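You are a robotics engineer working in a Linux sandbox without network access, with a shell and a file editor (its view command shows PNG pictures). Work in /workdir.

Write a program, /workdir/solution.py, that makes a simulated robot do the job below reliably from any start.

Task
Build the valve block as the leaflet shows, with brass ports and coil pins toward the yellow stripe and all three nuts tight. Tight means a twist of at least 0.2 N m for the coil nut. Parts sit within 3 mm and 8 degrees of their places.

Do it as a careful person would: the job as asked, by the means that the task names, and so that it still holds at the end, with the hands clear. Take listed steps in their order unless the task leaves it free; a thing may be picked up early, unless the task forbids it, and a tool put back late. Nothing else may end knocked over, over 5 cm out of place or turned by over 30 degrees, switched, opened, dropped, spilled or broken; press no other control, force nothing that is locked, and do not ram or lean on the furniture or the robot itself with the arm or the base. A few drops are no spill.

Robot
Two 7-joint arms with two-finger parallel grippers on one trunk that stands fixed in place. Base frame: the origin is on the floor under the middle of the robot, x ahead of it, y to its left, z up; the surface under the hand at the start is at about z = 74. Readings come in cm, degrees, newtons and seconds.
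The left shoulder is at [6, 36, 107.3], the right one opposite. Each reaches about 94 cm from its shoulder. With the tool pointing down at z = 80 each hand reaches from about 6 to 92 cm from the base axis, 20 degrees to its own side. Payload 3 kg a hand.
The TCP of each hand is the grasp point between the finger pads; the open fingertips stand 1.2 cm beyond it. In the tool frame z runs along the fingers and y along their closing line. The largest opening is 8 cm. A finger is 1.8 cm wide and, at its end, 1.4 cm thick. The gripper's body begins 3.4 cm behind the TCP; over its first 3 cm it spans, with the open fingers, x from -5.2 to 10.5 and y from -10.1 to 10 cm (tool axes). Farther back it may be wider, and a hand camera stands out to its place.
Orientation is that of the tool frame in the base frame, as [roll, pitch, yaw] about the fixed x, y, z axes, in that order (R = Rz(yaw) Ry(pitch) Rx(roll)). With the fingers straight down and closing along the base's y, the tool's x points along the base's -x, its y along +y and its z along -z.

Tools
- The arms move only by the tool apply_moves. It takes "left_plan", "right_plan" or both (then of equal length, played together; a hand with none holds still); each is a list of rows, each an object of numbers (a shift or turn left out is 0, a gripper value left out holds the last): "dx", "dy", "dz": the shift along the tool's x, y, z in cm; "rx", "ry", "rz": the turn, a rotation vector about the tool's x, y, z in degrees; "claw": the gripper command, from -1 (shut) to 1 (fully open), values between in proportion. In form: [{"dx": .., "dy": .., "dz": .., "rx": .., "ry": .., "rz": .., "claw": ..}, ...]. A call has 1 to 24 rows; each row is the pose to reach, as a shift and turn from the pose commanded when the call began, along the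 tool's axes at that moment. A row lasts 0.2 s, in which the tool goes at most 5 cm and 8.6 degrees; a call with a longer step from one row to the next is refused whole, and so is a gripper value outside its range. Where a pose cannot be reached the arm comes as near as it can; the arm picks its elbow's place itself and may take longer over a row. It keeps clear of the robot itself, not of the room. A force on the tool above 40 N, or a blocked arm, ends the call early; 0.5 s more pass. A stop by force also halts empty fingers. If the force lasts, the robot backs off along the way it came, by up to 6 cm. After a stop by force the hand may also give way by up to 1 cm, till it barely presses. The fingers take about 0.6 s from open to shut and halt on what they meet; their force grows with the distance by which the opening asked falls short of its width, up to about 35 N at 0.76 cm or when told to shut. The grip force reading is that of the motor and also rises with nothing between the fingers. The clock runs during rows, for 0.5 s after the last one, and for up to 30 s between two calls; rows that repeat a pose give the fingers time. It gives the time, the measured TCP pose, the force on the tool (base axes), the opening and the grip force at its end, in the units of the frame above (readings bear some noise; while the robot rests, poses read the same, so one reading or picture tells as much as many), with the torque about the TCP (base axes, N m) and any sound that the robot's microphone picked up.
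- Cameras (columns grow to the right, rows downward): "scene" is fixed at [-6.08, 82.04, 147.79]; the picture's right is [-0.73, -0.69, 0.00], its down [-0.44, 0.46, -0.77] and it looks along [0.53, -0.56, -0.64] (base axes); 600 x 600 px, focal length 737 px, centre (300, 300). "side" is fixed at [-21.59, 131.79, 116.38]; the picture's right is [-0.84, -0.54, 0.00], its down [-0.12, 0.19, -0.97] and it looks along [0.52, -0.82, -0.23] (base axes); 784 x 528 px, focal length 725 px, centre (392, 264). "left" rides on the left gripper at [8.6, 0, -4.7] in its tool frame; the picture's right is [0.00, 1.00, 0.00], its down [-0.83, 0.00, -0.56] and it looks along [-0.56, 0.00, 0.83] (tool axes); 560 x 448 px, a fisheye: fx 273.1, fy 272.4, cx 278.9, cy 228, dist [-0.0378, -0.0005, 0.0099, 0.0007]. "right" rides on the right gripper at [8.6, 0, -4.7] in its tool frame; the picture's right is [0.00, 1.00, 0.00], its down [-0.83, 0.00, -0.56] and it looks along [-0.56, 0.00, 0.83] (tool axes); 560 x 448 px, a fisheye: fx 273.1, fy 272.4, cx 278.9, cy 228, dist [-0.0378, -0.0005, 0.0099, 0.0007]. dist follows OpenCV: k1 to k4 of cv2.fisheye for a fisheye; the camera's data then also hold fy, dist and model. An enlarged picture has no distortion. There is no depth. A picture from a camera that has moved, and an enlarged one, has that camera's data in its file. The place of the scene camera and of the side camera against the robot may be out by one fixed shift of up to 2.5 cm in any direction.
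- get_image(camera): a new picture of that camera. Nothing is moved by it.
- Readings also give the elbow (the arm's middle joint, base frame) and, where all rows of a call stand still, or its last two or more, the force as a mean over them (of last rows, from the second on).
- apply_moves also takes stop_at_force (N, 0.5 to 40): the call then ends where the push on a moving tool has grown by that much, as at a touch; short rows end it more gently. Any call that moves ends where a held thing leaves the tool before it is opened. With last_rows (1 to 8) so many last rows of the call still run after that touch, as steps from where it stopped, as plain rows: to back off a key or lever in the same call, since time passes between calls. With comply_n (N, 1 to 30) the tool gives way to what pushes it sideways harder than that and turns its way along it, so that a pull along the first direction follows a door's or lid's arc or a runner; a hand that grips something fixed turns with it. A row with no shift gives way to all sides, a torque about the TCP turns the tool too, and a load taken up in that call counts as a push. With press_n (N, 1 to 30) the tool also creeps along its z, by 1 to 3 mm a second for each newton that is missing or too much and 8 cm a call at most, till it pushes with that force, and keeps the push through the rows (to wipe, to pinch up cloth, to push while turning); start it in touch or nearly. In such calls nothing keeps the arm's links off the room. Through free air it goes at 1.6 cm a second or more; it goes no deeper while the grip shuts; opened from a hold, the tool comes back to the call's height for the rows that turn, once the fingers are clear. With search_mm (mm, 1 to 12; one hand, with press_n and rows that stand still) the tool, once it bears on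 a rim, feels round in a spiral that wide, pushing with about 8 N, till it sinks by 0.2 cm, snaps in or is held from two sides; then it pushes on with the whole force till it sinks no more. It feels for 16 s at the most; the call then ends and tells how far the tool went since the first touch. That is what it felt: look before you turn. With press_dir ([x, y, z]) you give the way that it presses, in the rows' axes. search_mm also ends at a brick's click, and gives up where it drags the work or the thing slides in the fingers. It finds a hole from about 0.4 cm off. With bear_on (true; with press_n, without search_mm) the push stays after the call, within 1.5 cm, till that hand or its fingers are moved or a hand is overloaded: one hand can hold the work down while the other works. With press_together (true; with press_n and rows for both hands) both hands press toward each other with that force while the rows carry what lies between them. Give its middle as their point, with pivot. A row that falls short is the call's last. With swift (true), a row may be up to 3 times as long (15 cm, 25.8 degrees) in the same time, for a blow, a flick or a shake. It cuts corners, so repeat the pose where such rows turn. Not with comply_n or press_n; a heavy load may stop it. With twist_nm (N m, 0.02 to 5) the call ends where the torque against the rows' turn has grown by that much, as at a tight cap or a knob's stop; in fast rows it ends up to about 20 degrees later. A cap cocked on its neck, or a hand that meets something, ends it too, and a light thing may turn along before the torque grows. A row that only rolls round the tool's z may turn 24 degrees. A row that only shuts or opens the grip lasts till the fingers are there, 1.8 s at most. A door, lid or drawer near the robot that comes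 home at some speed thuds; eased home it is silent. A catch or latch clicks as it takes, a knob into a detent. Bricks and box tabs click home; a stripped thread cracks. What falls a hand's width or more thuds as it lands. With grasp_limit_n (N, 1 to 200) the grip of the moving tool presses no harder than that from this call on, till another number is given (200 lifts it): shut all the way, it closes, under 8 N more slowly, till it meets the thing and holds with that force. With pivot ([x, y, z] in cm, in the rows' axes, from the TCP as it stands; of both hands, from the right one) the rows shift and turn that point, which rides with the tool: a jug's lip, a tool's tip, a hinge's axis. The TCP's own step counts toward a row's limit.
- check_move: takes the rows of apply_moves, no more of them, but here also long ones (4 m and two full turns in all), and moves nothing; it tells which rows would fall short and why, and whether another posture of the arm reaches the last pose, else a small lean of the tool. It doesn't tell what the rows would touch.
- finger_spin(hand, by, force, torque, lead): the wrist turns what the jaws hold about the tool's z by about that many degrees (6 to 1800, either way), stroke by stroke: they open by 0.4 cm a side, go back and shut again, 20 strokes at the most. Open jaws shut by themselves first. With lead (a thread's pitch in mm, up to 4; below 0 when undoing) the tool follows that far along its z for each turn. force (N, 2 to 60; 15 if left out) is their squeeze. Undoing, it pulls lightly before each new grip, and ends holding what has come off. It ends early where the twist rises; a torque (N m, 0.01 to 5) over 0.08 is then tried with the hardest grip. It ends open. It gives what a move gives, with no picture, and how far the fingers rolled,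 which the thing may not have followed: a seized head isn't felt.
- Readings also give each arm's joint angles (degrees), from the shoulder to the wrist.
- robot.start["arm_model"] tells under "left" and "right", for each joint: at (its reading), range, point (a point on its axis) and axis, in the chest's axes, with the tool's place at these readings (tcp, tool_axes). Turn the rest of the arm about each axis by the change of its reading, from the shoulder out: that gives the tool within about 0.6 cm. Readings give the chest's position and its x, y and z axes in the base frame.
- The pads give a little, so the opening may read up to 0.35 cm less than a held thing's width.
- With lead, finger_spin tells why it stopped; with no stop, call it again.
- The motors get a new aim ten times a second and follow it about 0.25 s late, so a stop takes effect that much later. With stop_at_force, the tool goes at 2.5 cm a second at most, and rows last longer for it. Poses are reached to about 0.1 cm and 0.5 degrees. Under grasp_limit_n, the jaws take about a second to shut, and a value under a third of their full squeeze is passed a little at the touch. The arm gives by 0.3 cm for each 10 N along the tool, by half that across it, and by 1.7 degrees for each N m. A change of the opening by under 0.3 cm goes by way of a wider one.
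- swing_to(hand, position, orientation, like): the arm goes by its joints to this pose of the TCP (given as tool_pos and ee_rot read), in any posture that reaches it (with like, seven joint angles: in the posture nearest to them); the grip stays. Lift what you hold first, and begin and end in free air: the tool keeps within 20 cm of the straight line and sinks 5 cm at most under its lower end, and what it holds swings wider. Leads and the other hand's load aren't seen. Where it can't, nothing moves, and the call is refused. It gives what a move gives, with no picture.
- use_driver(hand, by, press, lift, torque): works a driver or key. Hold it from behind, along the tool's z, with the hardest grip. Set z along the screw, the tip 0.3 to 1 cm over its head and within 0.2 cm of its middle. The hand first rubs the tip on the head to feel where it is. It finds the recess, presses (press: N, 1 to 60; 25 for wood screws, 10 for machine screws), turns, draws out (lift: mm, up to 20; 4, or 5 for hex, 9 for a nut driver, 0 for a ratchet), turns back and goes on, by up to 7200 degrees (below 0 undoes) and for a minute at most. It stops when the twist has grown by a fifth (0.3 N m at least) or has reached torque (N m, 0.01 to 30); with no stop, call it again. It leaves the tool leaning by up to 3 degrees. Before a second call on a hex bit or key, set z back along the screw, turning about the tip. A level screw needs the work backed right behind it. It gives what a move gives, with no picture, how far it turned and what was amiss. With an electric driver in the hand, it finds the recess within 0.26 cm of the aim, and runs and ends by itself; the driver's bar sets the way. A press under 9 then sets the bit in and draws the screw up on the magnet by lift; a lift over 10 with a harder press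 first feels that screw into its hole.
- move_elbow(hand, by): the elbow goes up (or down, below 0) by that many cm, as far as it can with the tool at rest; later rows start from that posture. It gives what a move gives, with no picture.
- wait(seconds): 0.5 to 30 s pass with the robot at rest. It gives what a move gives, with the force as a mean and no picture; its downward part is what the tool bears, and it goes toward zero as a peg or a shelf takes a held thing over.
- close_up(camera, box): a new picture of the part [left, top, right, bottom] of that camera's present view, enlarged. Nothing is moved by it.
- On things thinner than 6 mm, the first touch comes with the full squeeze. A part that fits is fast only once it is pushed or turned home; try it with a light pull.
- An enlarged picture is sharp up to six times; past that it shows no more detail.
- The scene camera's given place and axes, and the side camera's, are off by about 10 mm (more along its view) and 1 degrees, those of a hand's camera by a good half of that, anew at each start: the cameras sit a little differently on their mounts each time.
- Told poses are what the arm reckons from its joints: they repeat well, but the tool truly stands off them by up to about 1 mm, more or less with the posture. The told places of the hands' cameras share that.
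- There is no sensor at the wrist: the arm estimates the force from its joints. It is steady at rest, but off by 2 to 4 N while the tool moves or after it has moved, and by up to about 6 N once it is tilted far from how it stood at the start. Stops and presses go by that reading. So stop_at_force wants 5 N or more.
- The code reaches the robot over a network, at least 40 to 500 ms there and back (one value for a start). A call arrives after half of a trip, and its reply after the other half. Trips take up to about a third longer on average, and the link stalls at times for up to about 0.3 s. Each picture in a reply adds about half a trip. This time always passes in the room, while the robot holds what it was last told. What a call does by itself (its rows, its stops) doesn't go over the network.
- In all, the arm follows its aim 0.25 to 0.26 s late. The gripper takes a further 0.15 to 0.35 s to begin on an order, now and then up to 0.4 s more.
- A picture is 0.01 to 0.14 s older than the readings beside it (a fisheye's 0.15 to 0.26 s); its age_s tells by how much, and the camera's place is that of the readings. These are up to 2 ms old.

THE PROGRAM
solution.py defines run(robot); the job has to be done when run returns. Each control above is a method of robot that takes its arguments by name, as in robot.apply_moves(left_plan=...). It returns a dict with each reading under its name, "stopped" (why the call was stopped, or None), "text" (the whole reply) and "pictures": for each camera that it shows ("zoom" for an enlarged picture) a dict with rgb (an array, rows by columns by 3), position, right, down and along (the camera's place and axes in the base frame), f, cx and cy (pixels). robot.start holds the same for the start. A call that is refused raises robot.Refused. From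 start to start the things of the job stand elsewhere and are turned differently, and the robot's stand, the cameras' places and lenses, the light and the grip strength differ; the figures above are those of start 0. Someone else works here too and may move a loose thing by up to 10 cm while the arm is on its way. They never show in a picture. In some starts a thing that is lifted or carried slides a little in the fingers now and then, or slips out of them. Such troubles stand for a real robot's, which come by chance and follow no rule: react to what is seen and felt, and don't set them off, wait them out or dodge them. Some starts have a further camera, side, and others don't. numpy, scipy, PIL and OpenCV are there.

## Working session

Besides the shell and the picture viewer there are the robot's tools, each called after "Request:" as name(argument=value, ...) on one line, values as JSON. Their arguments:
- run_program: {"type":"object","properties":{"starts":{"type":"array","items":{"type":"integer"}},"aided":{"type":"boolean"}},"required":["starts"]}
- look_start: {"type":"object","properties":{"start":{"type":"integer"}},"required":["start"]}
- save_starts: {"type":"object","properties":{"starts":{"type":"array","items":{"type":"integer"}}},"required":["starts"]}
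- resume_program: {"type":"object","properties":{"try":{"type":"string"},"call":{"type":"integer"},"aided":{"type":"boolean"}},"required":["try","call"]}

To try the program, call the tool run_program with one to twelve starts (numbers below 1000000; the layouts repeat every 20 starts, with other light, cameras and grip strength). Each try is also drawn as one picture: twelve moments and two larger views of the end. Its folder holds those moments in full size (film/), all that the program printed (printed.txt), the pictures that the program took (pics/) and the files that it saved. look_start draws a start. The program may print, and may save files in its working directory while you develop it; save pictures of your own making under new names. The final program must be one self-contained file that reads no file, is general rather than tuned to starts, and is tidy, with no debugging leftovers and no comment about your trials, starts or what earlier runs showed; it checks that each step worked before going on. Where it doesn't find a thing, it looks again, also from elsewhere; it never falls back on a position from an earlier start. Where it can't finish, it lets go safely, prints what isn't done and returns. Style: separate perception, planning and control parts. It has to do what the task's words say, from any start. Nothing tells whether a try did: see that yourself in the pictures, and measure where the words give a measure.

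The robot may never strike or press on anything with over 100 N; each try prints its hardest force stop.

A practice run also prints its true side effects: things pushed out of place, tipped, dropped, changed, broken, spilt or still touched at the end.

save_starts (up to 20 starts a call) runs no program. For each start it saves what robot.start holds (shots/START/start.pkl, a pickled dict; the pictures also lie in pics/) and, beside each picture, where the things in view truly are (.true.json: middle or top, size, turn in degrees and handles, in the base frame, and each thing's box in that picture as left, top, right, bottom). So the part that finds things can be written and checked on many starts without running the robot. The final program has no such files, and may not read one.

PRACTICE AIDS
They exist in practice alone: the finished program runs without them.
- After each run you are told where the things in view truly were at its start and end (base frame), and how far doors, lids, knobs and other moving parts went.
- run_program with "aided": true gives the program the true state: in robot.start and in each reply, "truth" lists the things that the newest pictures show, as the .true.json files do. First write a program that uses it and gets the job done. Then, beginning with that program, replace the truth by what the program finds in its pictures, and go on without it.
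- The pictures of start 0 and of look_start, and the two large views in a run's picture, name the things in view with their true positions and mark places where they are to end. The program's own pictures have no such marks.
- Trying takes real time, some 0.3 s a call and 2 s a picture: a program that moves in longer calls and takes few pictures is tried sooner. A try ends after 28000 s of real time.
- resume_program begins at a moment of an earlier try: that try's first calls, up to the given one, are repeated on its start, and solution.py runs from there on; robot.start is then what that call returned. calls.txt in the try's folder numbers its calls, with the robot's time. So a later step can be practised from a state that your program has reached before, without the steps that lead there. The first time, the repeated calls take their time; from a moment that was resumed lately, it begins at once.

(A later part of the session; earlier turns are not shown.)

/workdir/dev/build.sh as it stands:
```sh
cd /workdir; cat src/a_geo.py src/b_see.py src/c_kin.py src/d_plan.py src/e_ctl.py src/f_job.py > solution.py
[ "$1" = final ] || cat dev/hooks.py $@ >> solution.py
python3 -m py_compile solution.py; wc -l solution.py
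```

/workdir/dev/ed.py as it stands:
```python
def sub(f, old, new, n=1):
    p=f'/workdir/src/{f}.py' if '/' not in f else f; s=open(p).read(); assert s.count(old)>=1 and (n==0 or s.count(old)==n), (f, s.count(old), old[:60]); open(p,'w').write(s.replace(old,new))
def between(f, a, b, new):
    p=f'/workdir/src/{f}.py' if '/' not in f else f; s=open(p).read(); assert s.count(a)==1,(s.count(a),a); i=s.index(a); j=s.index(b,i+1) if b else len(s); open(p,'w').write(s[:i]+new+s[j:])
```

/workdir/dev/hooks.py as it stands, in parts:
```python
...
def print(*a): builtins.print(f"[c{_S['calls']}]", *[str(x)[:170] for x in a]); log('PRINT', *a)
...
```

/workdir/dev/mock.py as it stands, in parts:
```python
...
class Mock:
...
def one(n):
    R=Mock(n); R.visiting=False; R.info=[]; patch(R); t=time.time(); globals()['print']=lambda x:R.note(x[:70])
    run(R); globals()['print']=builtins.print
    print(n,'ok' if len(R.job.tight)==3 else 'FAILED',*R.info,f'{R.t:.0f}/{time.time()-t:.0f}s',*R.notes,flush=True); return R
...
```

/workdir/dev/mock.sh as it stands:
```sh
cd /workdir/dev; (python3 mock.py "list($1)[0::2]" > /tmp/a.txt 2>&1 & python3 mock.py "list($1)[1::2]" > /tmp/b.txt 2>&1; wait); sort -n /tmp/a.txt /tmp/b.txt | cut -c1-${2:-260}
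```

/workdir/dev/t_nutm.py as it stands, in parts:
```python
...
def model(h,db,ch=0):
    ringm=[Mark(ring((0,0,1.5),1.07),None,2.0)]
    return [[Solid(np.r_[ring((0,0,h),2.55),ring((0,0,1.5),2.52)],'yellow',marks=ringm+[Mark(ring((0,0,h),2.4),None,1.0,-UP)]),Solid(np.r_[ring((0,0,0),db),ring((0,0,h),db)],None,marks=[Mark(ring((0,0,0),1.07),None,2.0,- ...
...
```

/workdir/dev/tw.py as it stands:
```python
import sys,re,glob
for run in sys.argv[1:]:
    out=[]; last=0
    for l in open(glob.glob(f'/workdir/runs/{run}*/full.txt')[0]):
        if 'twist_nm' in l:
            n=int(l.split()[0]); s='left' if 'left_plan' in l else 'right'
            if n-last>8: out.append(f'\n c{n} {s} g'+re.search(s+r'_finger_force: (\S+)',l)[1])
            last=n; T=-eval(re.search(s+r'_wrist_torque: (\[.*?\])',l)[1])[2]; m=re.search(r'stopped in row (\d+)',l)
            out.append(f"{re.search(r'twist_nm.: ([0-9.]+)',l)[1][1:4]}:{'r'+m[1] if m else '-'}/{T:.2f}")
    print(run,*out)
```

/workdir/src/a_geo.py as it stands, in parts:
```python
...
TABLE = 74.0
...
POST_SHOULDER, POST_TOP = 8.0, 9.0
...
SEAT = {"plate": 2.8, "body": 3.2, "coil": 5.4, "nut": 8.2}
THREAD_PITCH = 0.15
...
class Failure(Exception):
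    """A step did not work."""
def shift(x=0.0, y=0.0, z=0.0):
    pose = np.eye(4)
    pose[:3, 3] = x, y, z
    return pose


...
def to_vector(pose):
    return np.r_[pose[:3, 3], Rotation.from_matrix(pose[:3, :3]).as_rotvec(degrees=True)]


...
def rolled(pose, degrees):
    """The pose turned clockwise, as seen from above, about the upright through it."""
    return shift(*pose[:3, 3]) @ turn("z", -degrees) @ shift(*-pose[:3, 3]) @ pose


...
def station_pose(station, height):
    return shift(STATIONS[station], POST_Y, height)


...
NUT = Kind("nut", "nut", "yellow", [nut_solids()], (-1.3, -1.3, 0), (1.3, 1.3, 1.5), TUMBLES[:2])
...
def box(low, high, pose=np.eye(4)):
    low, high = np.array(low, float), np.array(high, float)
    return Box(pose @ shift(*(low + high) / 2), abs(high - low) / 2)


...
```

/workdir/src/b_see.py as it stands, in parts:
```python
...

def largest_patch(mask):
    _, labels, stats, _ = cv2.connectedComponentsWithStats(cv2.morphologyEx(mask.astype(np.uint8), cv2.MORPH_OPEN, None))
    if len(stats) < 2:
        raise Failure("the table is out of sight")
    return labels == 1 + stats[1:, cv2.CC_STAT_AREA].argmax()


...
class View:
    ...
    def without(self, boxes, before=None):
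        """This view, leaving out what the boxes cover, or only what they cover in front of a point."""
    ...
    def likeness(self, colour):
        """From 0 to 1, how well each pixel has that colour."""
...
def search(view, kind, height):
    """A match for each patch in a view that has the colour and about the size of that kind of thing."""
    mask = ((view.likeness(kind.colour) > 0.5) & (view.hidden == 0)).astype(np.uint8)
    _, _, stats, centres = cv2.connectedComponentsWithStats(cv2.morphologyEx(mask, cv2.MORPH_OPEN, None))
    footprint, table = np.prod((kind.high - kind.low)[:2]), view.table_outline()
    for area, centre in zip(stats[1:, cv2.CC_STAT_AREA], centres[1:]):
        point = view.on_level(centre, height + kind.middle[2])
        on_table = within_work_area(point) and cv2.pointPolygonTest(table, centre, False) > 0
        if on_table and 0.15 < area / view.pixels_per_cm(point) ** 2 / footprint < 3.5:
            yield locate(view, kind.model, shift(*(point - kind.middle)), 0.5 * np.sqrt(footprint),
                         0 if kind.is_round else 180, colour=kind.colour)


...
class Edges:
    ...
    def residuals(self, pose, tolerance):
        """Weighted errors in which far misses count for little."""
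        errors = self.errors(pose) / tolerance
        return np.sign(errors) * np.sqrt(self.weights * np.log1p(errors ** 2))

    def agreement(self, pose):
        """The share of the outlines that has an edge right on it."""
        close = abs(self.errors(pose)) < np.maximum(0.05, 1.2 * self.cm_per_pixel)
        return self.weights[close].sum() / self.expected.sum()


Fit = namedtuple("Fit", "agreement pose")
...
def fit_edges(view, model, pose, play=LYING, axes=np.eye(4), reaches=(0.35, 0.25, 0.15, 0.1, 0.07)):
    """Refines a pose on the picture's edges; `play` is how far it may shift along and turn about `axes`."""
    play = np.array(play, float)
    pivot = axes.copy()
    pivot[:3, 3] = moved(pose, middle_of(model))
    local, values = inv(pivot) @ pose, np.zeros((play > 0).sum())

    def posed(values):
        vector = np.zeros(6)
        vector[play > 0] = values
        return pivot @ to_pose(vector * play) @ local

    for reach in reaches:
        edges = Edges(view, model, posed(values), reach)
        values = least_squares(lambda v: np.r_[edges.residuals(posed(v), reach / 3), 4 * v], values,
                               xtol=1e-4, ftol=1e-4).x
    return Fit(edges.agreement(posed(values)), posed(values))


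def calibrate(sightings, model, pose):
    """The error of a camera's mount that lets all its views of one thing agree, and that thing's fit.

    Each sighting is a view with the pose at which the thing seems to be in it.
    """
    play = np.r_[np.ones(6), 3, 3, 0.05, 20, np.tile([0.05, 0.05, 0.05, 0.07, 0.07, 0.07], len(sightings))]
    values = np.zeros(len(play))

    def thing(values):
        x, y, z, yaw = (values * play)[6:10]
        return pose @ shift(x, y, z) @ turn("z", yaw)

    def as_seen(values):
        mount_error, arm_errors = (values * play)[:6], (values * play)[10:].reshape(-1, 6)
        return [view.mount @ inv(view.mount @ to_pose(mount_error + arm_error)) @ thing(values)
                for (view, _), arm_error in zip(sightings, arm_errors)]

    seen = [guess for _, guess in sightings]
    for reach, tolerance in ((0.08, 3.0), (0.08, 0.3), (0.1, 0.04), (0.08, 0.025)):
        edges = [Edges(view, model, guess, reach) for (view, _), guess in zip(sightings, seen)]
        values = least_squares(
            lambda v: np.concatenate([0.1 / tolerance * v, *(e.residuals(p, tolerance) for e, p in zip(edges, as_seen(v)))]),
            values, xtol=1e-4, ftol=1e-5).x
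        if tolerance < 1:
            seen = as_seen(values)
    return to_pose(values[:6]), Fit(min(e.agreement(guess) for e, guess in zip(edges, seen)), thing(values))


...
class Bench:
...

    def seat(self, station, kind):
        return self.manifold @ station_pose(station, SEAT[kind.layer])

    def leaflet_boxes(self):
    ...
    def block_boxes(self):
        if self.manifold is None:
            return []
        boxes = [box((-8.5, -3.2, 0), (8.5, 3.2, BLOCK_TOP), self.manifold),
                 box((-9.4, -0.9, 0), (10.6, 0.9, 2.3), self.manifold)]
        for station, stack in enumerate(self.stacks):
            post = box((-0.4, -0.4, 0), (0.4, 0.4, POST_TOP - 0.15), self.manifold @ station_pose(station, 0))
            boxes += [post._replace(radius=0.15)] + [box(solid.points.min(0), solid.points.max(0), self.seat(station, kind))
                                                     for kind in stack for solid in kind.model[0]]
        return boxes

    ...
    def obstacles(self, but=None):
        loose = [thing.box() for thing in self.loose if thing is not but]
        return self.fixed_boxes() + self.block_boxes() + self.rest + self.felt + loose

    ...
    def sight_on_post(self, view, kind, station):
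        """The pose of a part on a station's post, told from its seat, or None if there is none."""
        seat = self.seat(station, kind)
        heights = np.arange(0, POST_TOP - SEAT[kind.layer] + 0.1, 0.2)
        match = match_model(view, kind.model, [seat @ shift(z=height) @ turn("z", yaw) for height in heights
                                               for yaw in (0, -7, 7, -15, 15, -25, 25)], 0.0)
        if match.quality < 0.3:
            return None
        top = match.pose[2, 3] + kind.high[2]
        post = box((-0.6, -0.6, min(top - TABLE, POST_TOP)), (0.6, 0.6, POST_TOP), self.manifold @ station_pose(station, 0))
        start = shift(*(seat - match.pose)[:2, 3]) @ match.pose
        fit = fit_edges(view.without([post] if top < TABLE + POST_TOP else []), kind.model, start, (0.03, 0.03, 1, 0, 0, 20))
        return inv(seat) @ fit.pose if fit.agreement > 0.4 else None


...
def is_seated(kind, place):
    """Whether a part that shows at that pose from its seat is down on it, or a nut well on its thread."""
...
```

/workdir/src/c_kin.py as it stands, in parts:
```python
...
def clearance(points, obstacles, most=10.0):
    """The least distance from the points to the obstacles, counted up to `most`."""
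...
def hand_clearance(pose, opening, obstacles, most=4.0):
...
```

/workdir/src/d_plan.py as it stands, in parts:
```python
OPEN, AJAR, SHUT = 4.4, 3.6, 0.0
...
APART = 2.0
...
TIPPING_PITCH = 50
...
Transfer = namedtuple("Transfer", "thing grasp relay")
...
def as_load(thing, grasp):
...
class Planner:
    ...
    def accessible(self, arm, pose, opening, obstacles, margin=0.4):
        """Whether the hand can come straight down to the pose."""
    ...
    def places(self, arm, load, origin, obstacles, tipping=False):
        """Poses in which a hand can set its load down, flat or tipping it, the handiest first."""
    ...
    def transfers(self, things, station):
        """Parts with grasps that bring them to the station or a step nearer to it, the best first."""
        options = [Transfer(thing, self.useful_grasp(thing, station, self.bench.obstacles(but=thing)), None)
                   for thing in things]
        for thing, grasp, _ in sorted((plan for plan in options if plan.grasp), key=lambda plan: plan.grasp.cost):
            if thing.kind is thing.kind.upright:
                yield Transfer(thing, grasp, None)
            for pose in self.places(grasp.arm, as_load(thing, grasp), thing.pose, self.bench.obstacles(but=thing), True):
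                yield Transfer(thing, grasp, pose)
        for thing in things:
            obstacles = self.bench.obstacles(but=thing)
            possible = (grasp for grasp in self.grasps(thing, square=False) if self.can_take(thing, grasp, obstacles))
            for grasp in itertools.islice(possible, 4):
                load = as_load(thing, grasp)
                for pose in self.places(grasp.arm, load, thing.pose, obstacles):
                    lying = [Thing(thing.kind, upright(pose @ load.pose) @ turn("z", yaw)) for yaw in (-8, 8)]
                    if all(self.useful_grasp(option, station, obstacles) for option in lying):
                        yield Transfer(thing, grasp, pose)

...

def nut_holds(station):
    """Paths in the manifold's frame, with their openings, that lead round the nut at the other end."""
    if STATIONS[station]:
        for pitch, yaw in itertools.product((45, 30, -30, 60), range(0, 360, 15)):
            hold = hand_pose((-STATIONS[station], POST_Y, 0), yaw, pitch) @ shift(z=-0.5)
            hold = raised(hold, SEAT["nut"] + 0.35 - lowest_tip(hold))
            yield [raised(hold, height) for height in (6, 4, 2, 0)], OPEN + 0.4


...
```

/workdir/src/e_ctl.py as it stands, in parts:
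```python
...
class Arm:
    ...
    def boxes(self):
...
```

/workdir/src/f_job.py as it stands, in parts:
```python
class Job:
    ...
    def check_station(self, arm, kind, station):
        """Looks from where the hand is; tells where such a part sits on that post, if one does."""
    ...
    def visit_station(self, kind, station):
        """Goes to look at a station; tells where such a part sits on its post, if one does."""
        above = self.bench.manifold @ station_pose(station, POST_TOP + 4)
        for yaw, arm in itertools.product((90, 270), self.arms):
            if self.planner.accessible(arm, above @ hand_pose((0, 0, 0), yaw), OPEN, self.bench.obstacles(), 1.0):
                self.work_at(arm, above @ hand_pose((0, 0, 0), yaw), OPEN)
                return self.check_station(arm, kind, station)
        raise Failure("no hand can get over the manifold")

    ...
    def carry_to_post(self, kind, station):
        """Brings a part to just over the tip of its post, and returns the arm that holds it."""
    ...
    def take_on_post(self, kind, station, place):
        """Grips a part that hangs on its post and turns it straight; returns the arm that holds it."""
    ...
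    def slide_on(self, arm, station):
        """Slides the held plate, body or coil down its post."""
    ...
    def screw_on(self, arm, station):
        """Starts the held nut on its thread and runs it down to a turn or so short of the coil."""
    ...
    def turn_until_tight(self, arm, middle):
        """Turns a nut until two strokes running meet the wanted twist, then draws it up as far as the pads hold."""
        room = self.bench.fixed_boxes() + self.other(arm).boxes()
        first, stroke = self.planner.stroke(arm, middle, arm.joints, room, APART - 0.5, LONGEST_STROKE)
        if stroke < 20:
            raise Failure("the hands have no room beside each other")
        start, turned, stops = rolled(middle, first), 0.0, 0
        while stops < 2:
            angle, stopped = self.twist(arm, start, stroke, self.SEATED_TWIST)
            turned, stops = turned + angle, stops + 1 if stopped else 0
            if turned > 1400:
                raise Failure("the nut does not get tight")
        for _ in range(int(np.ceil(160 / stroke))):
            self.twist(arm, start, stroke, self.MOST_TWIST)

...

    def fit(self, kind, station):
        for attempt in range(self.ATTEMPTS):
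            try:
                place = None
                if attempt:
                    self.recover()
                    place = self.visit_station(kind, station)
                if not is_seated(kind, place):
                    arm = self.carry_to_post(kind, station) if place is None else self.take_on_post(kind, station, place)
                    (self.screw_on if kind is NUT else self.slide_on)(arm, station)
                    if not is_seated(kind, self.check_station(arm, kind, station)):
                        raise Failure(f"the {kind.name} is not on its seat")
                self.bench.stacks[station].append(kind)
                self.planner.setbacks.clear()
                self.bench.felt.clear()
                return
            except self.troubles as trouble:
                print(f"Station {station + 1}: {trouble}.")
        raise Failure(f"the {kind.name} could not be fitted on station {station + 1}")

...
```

View /workdir/runs/025_start42/film.png

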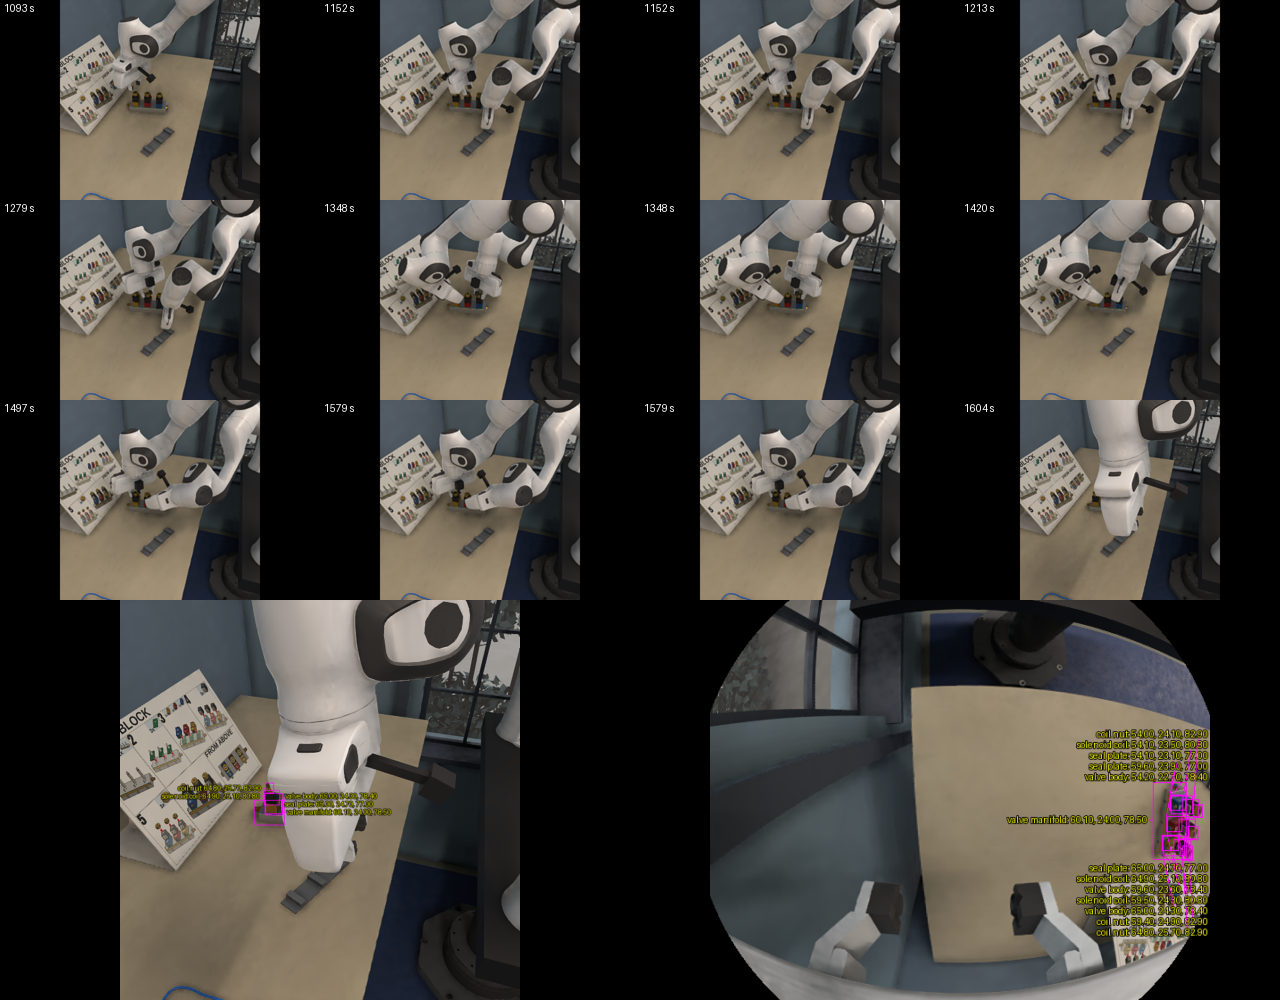

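```bash
cd /workdir; python3 dev/tw.py 020_start42 020_start33 020_start40 020_start44 020_start48 020_start50 020_start58; grep -n twist_nm runs/025_start42/full.txt | sed -n '6p;11p' | cut -c1-1300
```

```text
020_start42 
 c549 right g29.1 .27:-/-0.06 .27:-/-0.14 .27:-/0.02 .27:-/0.08 .27:-/0.02 .27:-/-0.06 .27:r8/-0.25 .27:-/-0.01 .27:r11/-0.09 .27:-/-0.11 .27:r3/0.03 .27:r3/0.16 .7:-/-0.21 .7:-/-0.11 .7:-/-0.16 .7:-/-0.23 
 c632 left g28.7 .27:-/0.06 .27:-/0.14 .27:-/-0.03 .27:-/-0.10 .27:-/0.02 .27:r20/0.10 .27:r4/-0.02 .7:-/-0.39 .7:-/-0.21 .7:-/-0.40 
 c690 left g28.5 .27:-/0.08 .27:-/-0.10 .27:r9/-0.13 .27:-/0.04 .27:-/-0.05 .27:r15/-0.28 .27:r8/0.11 .7:-/-0.39 .7:-/-0.39
020_start33 
 c433 right g22.8 .27:-/-0.01 .27:-/-0.07 .27:-/0.02 .27:-/-0.05 .27:-/-0.03 .27:r16/0.04 .27:r9/0.08 .7:-/0.02 .7:-/-0.20 .7:-/-0.14 
 c522 right g23.1 .27:-/0.10 .27:-/-0.11 .27:-/0.05 .27:-/-0.01 .27:-/-0.10 .27:r16/0.26 .27:r10/-0.06 .7:-/-0.16 .7:-/-0.13 .7:-/-0.27 
 c620 left g23.5 .27:-/-0.00 .27:-/0.07 .27:-/-0.06 .27:-/0.04 .27:-/-0.01 .27:r16/-0.04 .27:r8/-0.07 .7:-/0.05 .7:-/-0.04
020_start40 
 c429 left g43.9 .27:-/0.27 .27:-/0.35 .27:-/-0.00 .27:-/0.43 .27:-/-0.20 .27:r10/0.19 .27:r4/0.29 .7:-/-0.37 .7:-/-0.24 
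 c487 left g43.6 .27:-/0.23 .27:-/0.04 .27:-/0.08 .27:-/0.13 .27:-/0.23 .27:-/-0.09 .27:r6/0.33 .27:r6/0.33 .7:-/-0.05 .7:-/-0.24 .7:-/-0.10 
 c553 left g44.0 .27:-/0.20 .27:-/0.08 .27:-/0.15 .27:-/0.04 .27:-/0.17 .27:-/0.02 .27:r4/0.40 .27:r5/0.38 .7:-/0.03 .7:-/0.03 .7:-/-0.03
020_start44 
 c454 right g36.0 .27:r12/-0.07 .27:-/-0.09 .27:-/0.05 .27:-/-0.04 .27:-/0.20 .27:-/-0.12 .27:r5/0.02 .27:r4/0.18 .7:-/-0.36 .7:-/-0.28 .7:-/-0.27 
 c515 left g36.1 .27:-/-0.17 .27:-/-0.06 .27:-/-0.16 .27:-/-0.16 .27:-/-0.22 .27:-/-0.20 .27:r16/-0.02 .27:r4/-0.07 .7:-/-0.24 .7:-/-0.22 .7:-/-0.05 
 c581 left g35.5 .27:-/-0.16 .27:-/-0.28 .27:-/-0.00 .27:-/-0.03 .27:-/-0.05 .27:r12/-0.05 .27:r4/-0.01 .7:-/-0.50 .7:-/-0.46 .7:-/-0.46
020_start48 
 c457 left g33.7 .27:-/-0.12 .27:-/0.14 .27:-/-0.04 .27:-/-0.07 .27:-/-0.17 .27:r9/0.16 .27:r3/0.10 .7:-/-0.05 .7:-/-0.23 
 c583 right g34.3 .27:-/0.02 .27:-/-0.02 .27:-/-0.11 .27:-/-0.11 .27:-/-0.11 .27:r11/0.06 .27:r4/0.06 .7:-/-0.41 .7:-/-0.44 
 c642 left g33.9 .27:-/0.03 .27:-/-0.11 .27:-/0.01 .27:-/-0.05 .27:-/0.02 .27:r8/0.06 .27:r4/-0.06 .7:-/-0.13 .7:-/-0.27
020_start50 
 c424 left g41.1 .27:-/0.04 .27:-/0.15 .27:-/-0.05 .27:-/0.01 .27:-/0.02 .27:r8/0.17 .27:r5/0.28 .7:-/-0.24 .7:-/-0.18 
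 c529 left g40.9 .27:-/-0.07 .27:-/0.04 .27:-/0.01 .27:-/-0.04 .27:-/-0.08 .27:r8/0.22 .27:r3/0.18 .7:-/-0.02 .7:-/-0.31 
 c593 right g40.8 .27:-/-0.09 .27:-/-0.10 .27:-/-0.02 .27:-/-0.04 .27:-/0.05 .27:r9/0.02 .27:r3/0.07 .7:-/-0.24 .7:-/-0.20
020_start58 
 c400 right g32.3 .27:-/-0.07 .27:-/0.02 .27:-/0.14 .27:-/0.03 .27:-/-0.01 .27:-/0.11 .27:r11/0.22 .27:r5/0.10 .7:-/0.12 .7:-/0.17 .7:-/0.27 
 c470 left g32.0 .27:-/-0.00 .27:-/-0.11 .27:-/-0.16 .27:-/0.06 .27:-/0.06 .27:r19/-0.01 .27:r5/0.16 .7:-/-0.15 .7:-/0.12 .7:-/0.03 
 c568 left g31.8 .27:-/-0.04 .27:-/-0.12 .27:-/-0.12 .27:-/0.02 .27:-/-0.09 .27:r11/0.11 .27:r4/-0.00 .7:-/-0.20 .7:-/-0.34
36:36 apply_moves {'left_plan': (14, {'dx': 0.0, 'dy': -0.0, 'dz': 0.0, 'rx': 12.941, 'ry': -0.0, 'rz': 48.2963}), 'twist_nm': 0.27} clock: 1209.9 | left_tool_pos: [59.33, 24.81, 83.94] | left_ee_rot: [179.9, 15.1, -34.3] | left_ft_force: [1.0, -0.3, -0.5] | left_wrist_torque: [-0.02, 0.13, 0.18] | left_width: 2.52 | left_finger_force: 29.4 | left_joint angles: [-7.5, 28.3, 21.3, 116.3, -19.3, 53.2, -187.7] | left_elbow: [27.9, 35.82, 131.49] | right_tool_pos: [49.94, 27.01, 77.11] | right_ee_rot: [-158.1, 12.0, -166.0] | right_ft_force: [-1.8, -2.7, 1.9] | right_wrist_torque: [0.21, -0.02, 0.18] | right_width: 0.0 | right_finger_force: 22.4 | right_joint angles: [60.9, 75.6, -0.9, 40.6, -23.5, 73.8, 57.6] | right_elbow: [22.0, -7.51, 107.2] | left joints allow a turn about the tool's z of: [40.0, -350.0] | stopped in row 14 (left hand): the torque grew by the amount asked; the commanded pose is now the measured one
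56:56 apply_moves {'left_plan': (14, {'dx': 0.0, 'dy': -0.0, 'dz': 0.0, 'rx': 12.941, 'ry': -0.0, 'rz': 48.2963}), 'twist_nm': 0.7} clock: 1251.5 | left_tool_pos: [59.31, 24.78, 83.96] | left_ee_rot: [-180.0, 14.9, -33.6] | left_ft_force: [1.7, 1.7, -0.5] | left_wrist_torque: [0.09, 0.3, 0.43] | left_width: 2.48 | left_finger_force: 29.1 | left_joint angles: [-9.9, 28.6, 23.8, 116.4, -20.7, 53.2, -186.1] | left_elbow: [27.99, 36.52, 131.42] | right_tool_pos: [49.94, 27.01, 77.09] | right_ee_rot: [-158.1, 12.0, -166.0] | right_ft_force: [-3.0, -2.8, 1.9] | right_wrist_torque: [0.18, -0.25, 0.13] | right_width: 0.0 | right_finger_force: 22.7 | right_joint angles: [60.9, 75.6, -0.9, 40.6, -23.5, 73.8, 57.6] | right_elbow: [22.0, -7.51, 107.2] | left joints allow a turn about the tool's z of: [40.0, -350.0]
```

```bash
cd /workdir; cat > dev/tw2.py <<'EOF'
import sys,re,glob,numpy as np
for f in sorted(sum([glob.glob(f'/workdir/runs/{r}*/full.txt') for r in sys.argv[1:]],[])):
    out=[]; last=0
    for l in open(f):
        if 'twist_nm' in l:
            n=int(l.split()[0])
            if n-last>8: out.append([0,0,''])
            last=n; rows,row=eval(re.search(r"plan': (\(.*?\}\))",l)[1]); a=np.linalg.norm([row[k] for k in('rx','ry','rz')]); m=re.search(r'stopped in row (\d+)',l)
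            if m: a*=(int(m[1])-1.5)/(rows-1)
            big=float(re.search(r'twist_nm.: ([0-9.]+)',l)[1])>.5; out[-1][big]+=a; out[-1][2]+=('S' if m else '=') if big else ('s' if m else '-')
    print(f.split('/')[-2],*[f'{a:.0f}+{b:.0f} {s};' for a,b,s in out])
EOF
python3 dev/tw2.py 019 020 025
```

```text
019_start22 456+160 -----ss==;
019_start26 439+140 ------ss==; 458+160 s----ss==;
019_start33
019_start35 452+160 -----ss==; 468+160 -----ss==; 448+160 -----ss==;
020_start33 462+225 -----ss===; 466+225 -----ss===; 484+160 -----ss==;
020_start40 444+160 -----ss==; 455+210 ------ss===; 443+210 ------ss===;
020_start42 473+200 ------s-s-ss====; 458+225 -----ss===; 430+160 --s--ss==;
020_start43
020_start44 440+225 s-----ss===; 428+180 ------ss===; 426+225 -----ss===;
020_start48 436+160 -----ss==; 448+160 -----ss==; 436+160 -----ss==;
020_start50 440+160 -----ss==; 432+160 -----ss==; 436+160 -----ss==;
020_start58 443+195 ------ss===; 432+210 -----ss===; 448+160 -----ss==;
025_start42 433+200 -----s--ss====; 430+180 -----s-ss===; 444+165 s--s---ss===;
```

```bash
cd /workdir/dev; cat > e1.py <<'EOF'
from ed import *
sub('f_job', '''        """Turns a nut until two strokes running meet the wanted twist, then draws it up as far as the pads hold."""
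''', '''        """Turns a nut until strokes running meet the wanted twist, then draws it up as far as the pads hold.

        The twist reading is noisy, so it takes more such strokes where the nut cannot be expected to be down yet.
        """
''')
sub('f_job', '''        while stops < 2:
''', '''        while stops < (2 if THREAD_PITCH * turned / 360 > 0.75 * self.RUN_DOWN else 4):
''')
EOF
python3 e1.py; rm e1.py; cat > /tmp/t4.py <<'EOF'
import sys; sys.path.insert(0,'/workdir/dev'); sys.argv=['x','[]']
import mock, traceback, numpy as np
from mock import *
_c=Mock.check
def ck(s,h):
    c,q=s.chain[h],s.q[h]
    if (q<c.low).any() or (q>c.high).any(): sys.stdout.write(f"{h} {q.round()} {c.low[6]} {c.high[6]} {to_vector(s.p[h]).round(1)} {[f.name for f in traceback.extract_stack()][-8:-2]}\n")
    _c(s,h)
Mock.check=ck
one(4)
EOF
python3 /tmp/t4.py 2>&1 | cut -c1-260 | head -20
```

```text
left [  -1.   12.   -5.  165.   24.    3. -210.] -209.0 119.0 [ 38.2  43.1  77.7 180.   -0.    0. ] ['fit', 'carry_to_post', 'fetch', 'rise', 'move', 'follow']
4 ok Rp Rn r80n l60c l70n 1386/21s LIMITl7@2
```

```bash
cd /workdir; awk 'length>120{print FILENAME":"FNR": "$0}' src/*.py; sh dev/build.sh final; python3 -m pyflakes solution.py 2>&1 | head; python3 - <<'EOF'
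import re,ast
s=open('/workdir/solution.py').read(); t=ast.parse(s)
names=[n.name for n in ast.walk(t) if isinstance(n,(ast.FunctionDef,ast.ClassDef))]+[x.id for n in t.body if isinstance(n,ast.Assign) for x in ast.walk(n.targets[0]) if isinstance(x,ast.Name)]
print([n for n in names if len(re.findall(r'\b'+n+r'\b',s))<2])
EOF
```

```text
src/b_see.py:34:     _, labels, stats, _ = cv2.connectedComponentsWithStats(cv2.morphologyEx(mask.astype(np.uint8), cv2.MORPH_OPEN, None))
src/b_see.py:416:             lambda v: np.concatenate([0.1 / tolerance * v, *(e.residuals(p, tolerance) for e, p in zip(edges, as_seen(v)))]),
src/b_see.py:503:             boxes += [post._replace(radius=0.15)] + [box(solid.points.min(0), solid.points.max(0), self.seat(station, kind))
src/b_see.py:601:         post = box((-0.6, -0.6, min(top - TABLE, POST_TOP)), (0.6, 0.6, POST_TOP), self.manifold @ station_pose(station, 0))
src/b_see.py:603:         fit = fit_edges(view.without([post] if top < TABLE + POST_TOP else []), kind.model, start, (0.03, 0.03, 1, 0, 0, 20))
src/c_kin.py:111:             room = min(self.ELBOW_ROOM + balls[0, 1] - self.shoulder[1], clearance(balls, self.walls) - self.LINK_RADIUS)
src/d_plan.py:52:     return TIPPING_PITCH - grasp.pitch > 65 and after[2, 2] > kind.tumble[2, 2] + 0.9 and after[2, 1] < 0.9 and height < 5
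src/d_plan.py:153:             for pose in self.places(grasp.arm, as_load(thing, grasp), thing.pose, self.bench.obstacles(but=thing), True):
src/d_plan.py:234:         runs = itertools.groupby(poses, lambda pose: pose is not None and hand_clearance(pose, AJAR, room, APART) >= APART)
src/e_ctl.py:74:         """Goes down to a pose or to a touch, making up for how far the arm has strayed; tells how far short it ended."""
src/f_job.py:351:                     arm = self.carry_to_post(kind, station) if place is None else self.take_on_post(kind, station, place)
1971 solution.py
python3.13: No module named pyflakes
[]
```

```bash
cd /workdir/dev; cat > e1.py <<'EOF'
from ed import *
sub('b_see', '''def largest_patch(mask):
    _, labels, stats, _ = cv2.connectedComponentsWithStats(cv2.morphologyEx(mask.astype(np.uint8), cv2.MORPH_OPEN, None))
    if len(stats) < 2:
        raise Failure("the table is out of sight")
    return labels == 1 + stats[1:, cv2.CC_STAT_AREA].argmax()
''', '''def patches(mask):
    """The patches of a mask without its specks: the number of each pixel's patch, their areas and their centres."""
    cleaned = cv2.morphologyEx(mask.astype(np.uint8), cv2.MORPH_OPEN, None)
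    _, labels, stats, centres = cv2.connectedComponentsWithStats(cleaned)
    return labels - 1, stats[1:, cv2.CC_STAT_AREA], centres[1:]


def largest_patch(mask):
    labels, areas, _ = patches(mask)
    if not areas.size:
        raise Failure("the table is out of sight")
    return labels == areas.argmax()
''')
sub('b_see', '''    mask = ((view.likeness(kind.colour) > 0.5) & (view.hidden == 0)).astype(np.uint8)
    _, _, stats, centres = cv2.connectedComponentsWithStats(cv2.morphologyEx(mask, cv2.MORPH_OPEN, None))
''', '''    _, areas, centres = patches((view.likeness(kind.colour) > 0.5) & (view.hidden == 0))
''')
sub('b_see', 'zip(stats[1:, cv2.CC_STAT_AREA], centres[1:])', 'zip(areas, centres)')
sub('b_see', '''    seen = [guess for _, guess in sightings]
''', '''    def residuals(values, edges, tolerance):
        misses = [each.residuals(guess, tolerance) for each, guess in zip(edges, as_seen(values))]
        return np.concatenate([0.1 / tolerance * values, *misses])

    seen = [guess for _, guess in sightings]
''')
sub('b_see', '''        values = least_squares(
            lambda v: np.concatenate([0.1 / tolerance * v, *(e.residuals(p, tolerance) for e, p in zip(edges, as_seen(v)))]),
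            values, xtol=1e-4, ftol=1e-5).x
''', '''        values = least_squares(residuals, values, args=(edges, tolerance), xtol=1e-4, ftol=1e-5).x
''')
sub('b_see', 'Fit(min(e.agreement(guess) for e, guess in zip(edges, seen)), thing(values))', 'Fit(min(each.agreement(guess) for each, guess in zip(edges, seen)), thing(values))')
sub('b_see', '''            post = box((-0.4, -0.4, 0), (0.4, 0.4, POST_TOP - 0.15), self.manifold @ station_pose(station, 0))
            boxes += [post._replace(radius=0.15)] + [box(solid.points.min(0), solid.points.max(0), self.seat(station, kind))
                                                     for kind in stack for solid in kind.model[0]]
''', '''            boxes.append(box((-0.4, -0.4, 0), (0.4, 0.4, POST_TOP - 0.15), self.post(station))._replace(radius=0.15))
            boxes += [box(solid.points.min(0), solid.points.max(0), self.seat(station, kind))
                      for kind in stack for solid in kind.model[0]]
''')
sub('b_see', '''    def seat(self, station, kind):
        return self.manifold @ station_pose(station, SEAT[kind.layer])
''', '''    def post(self, station, height=0.0):
        return self.manifold @ station_pose(station, height)

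    def seat(self, station, kind):
        return self.post(station, SEAT[kind.layer])
''')
sub('b_see', '''        top = match.pose[2, 3] + kind.high[2]
        post = box((-0.6, -0.6, min(top - TABLE, POST_TOP)), (0.6, 0.6, POST_TOP), self.manifold @ station_pose(station, 0))
        start = shift(*(seat - match.pose)[:2, 3]) @ match.pose
        fit = fit_edges(view.without([post] if top < TABLE + POST_TOP else []), kind.model, start, (0.03, 0.03, 1, 0, 0, 20))
''', '''        top = match.pose[2, 3] + kind.high[2] - TABLE
        if top < POST_TOP:
            view = view.without([box((-0.6, -0.6, top), (0.6, 0.6, POST_TOP), self.post(station))])
        start = shift(*(seat - match.pose)[:2, 3]) @ match.pose
        fit = fit_edges(view, kind.model, start, (0.03, 0.03, 1, 0, 0, 20))
''')
sub('f_job', 'self.bench.manifold @ station_pose(station, POST_TOP + 4)', 'self.bench.post(station, POST_TOP + 4)')
sub('c_kin', '''            room = min(self.ELBOW_ROOM + balls[0, 1] - self.shoulder[1], clearance(balls, self.walls) - self.LINK_RADIUS)
''', '''            elbow_room = self.ELBOW_ROOM + balls[0, 1] - self.shoulder[1]
            room = min(elbow_room, clearance(balls, self.walls) - self.LINK_RADIUS)
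''')
sub('d_plan', '''    return TIPPING_PITCH - grasp.pitch > 65 and after[2, 2] > kind.tumble[2, 2] + 0.9 and after[2, 1] < 0.9 and height < 5
''', '''    nearer, steady = after[2, 2] > kind.tumble[2, 2] + 0.9, after[2, 1] < 0.9 and height < 5
    return TIPPING_PITCH - grasp.pitch > 65 and nearer and steady
''')
sub('d_plan', '''            for pose in self.places(grasp.arm, as_load(thing, grasp), thing.pose, self.bench.obstacles(but=thing), True):
                yield Transfer(thing, grasp, pose)
''', '''            obstacles = self.bench.obstacles(but=thing)
            for pose in self.places(grasp.arm, as_load(thing, grasp), thing.pose, obstacles, tipping=True):
                yield Transfer(thing, grasp, pose)
''')
sub('d_plan', '''        runs = itertools.groupby(poses, lambda pose: pose is not None and hand_clearance(pose, AJAR, room, APART) >= APART)
        run = max((list(run) for free, run in runs if free), key=len, default=None)
        pose = run and rolled(run[0], 5 * (len(run) - 1))
        if not run or not self.accessible(turner, pose, AJAR, room, APART - 0.5):
''', '''        pose = roomiest(poses, room)
        if pose is None or not self.accessible(turner, pose, AJAR, room, APART - 0.5):
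''')
sub('d_plan', '''def nut_holds(station):''', '''def roomiest(poses, obstacles):
    """Of poses 10 degrees apart round a nut, the middle of the longest run that keeps off the obstacles, or None."""
    def is_free(pose):
        return pose is not None and hand_clearance(pose, AJAR, obstacles, APART) >= APART

    run = max((list(run) for free, run in itertools.groupby(poses, is_free) if free), key=len, default=None)
    return run and rolled(run[0], 5 * (len(run) - 1))


def nut_holds(station):''')
sub('e_ctl', '''"""Goes down to a pose or to a touch, making up for how far the arm has strayed; tells how far short it ended."""''', '''"""Goes down to a pose or to a touch, making up for the arm's straying; tells how far short it ended."""''')
sub('f_job', '''                    arm = self.carry_to_post(kind, station) if place is None else self.take_on_post(kind, station, place)
                    (self.screw_on if kind is NUT else self.slide_on)(arm, station)
                    if not is_seated(kind, self.check_station(arm, kind, station)):
                        raise Failure(f"the {kind.name} is not on its seat")
''', '''                    self.put_on(kind, station, place)
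''')
sub('f_job', '''    def fit(self, kind, station):
''', '''    def put_on(self, kind, station, place):
        """Seats a part from the table, or the one that hangs at that place on the post, and looks that it sits."""
        arm = self.carry_to_post(kind, station) if place is None else self.take_on_post(kind, station, place)
        if kind is NUT:
            self.screw_on(arm, station)
        else:
            self.slide_on(arm, station)
        if not is_seated(kind, self.check_station(arm, kind, station)):
            raise Failure(f"the {kind.name} is not on its seat")

    def fit(self, kind, station):
''')
EOF
python3 e1.py; rm e1.py; cd ..; awk 'length>120{print FILENAME":"FNR": "$0}' src/*.py; cd dev; sh mock.sh '[2,10]'; sh build.sh
```

```text
2 ok Rb Rc r55n/ l60c/ l55n 1402/21s
10 ok Rn l55n r60c/ r55n 1403/29s
2067 solution.py
```

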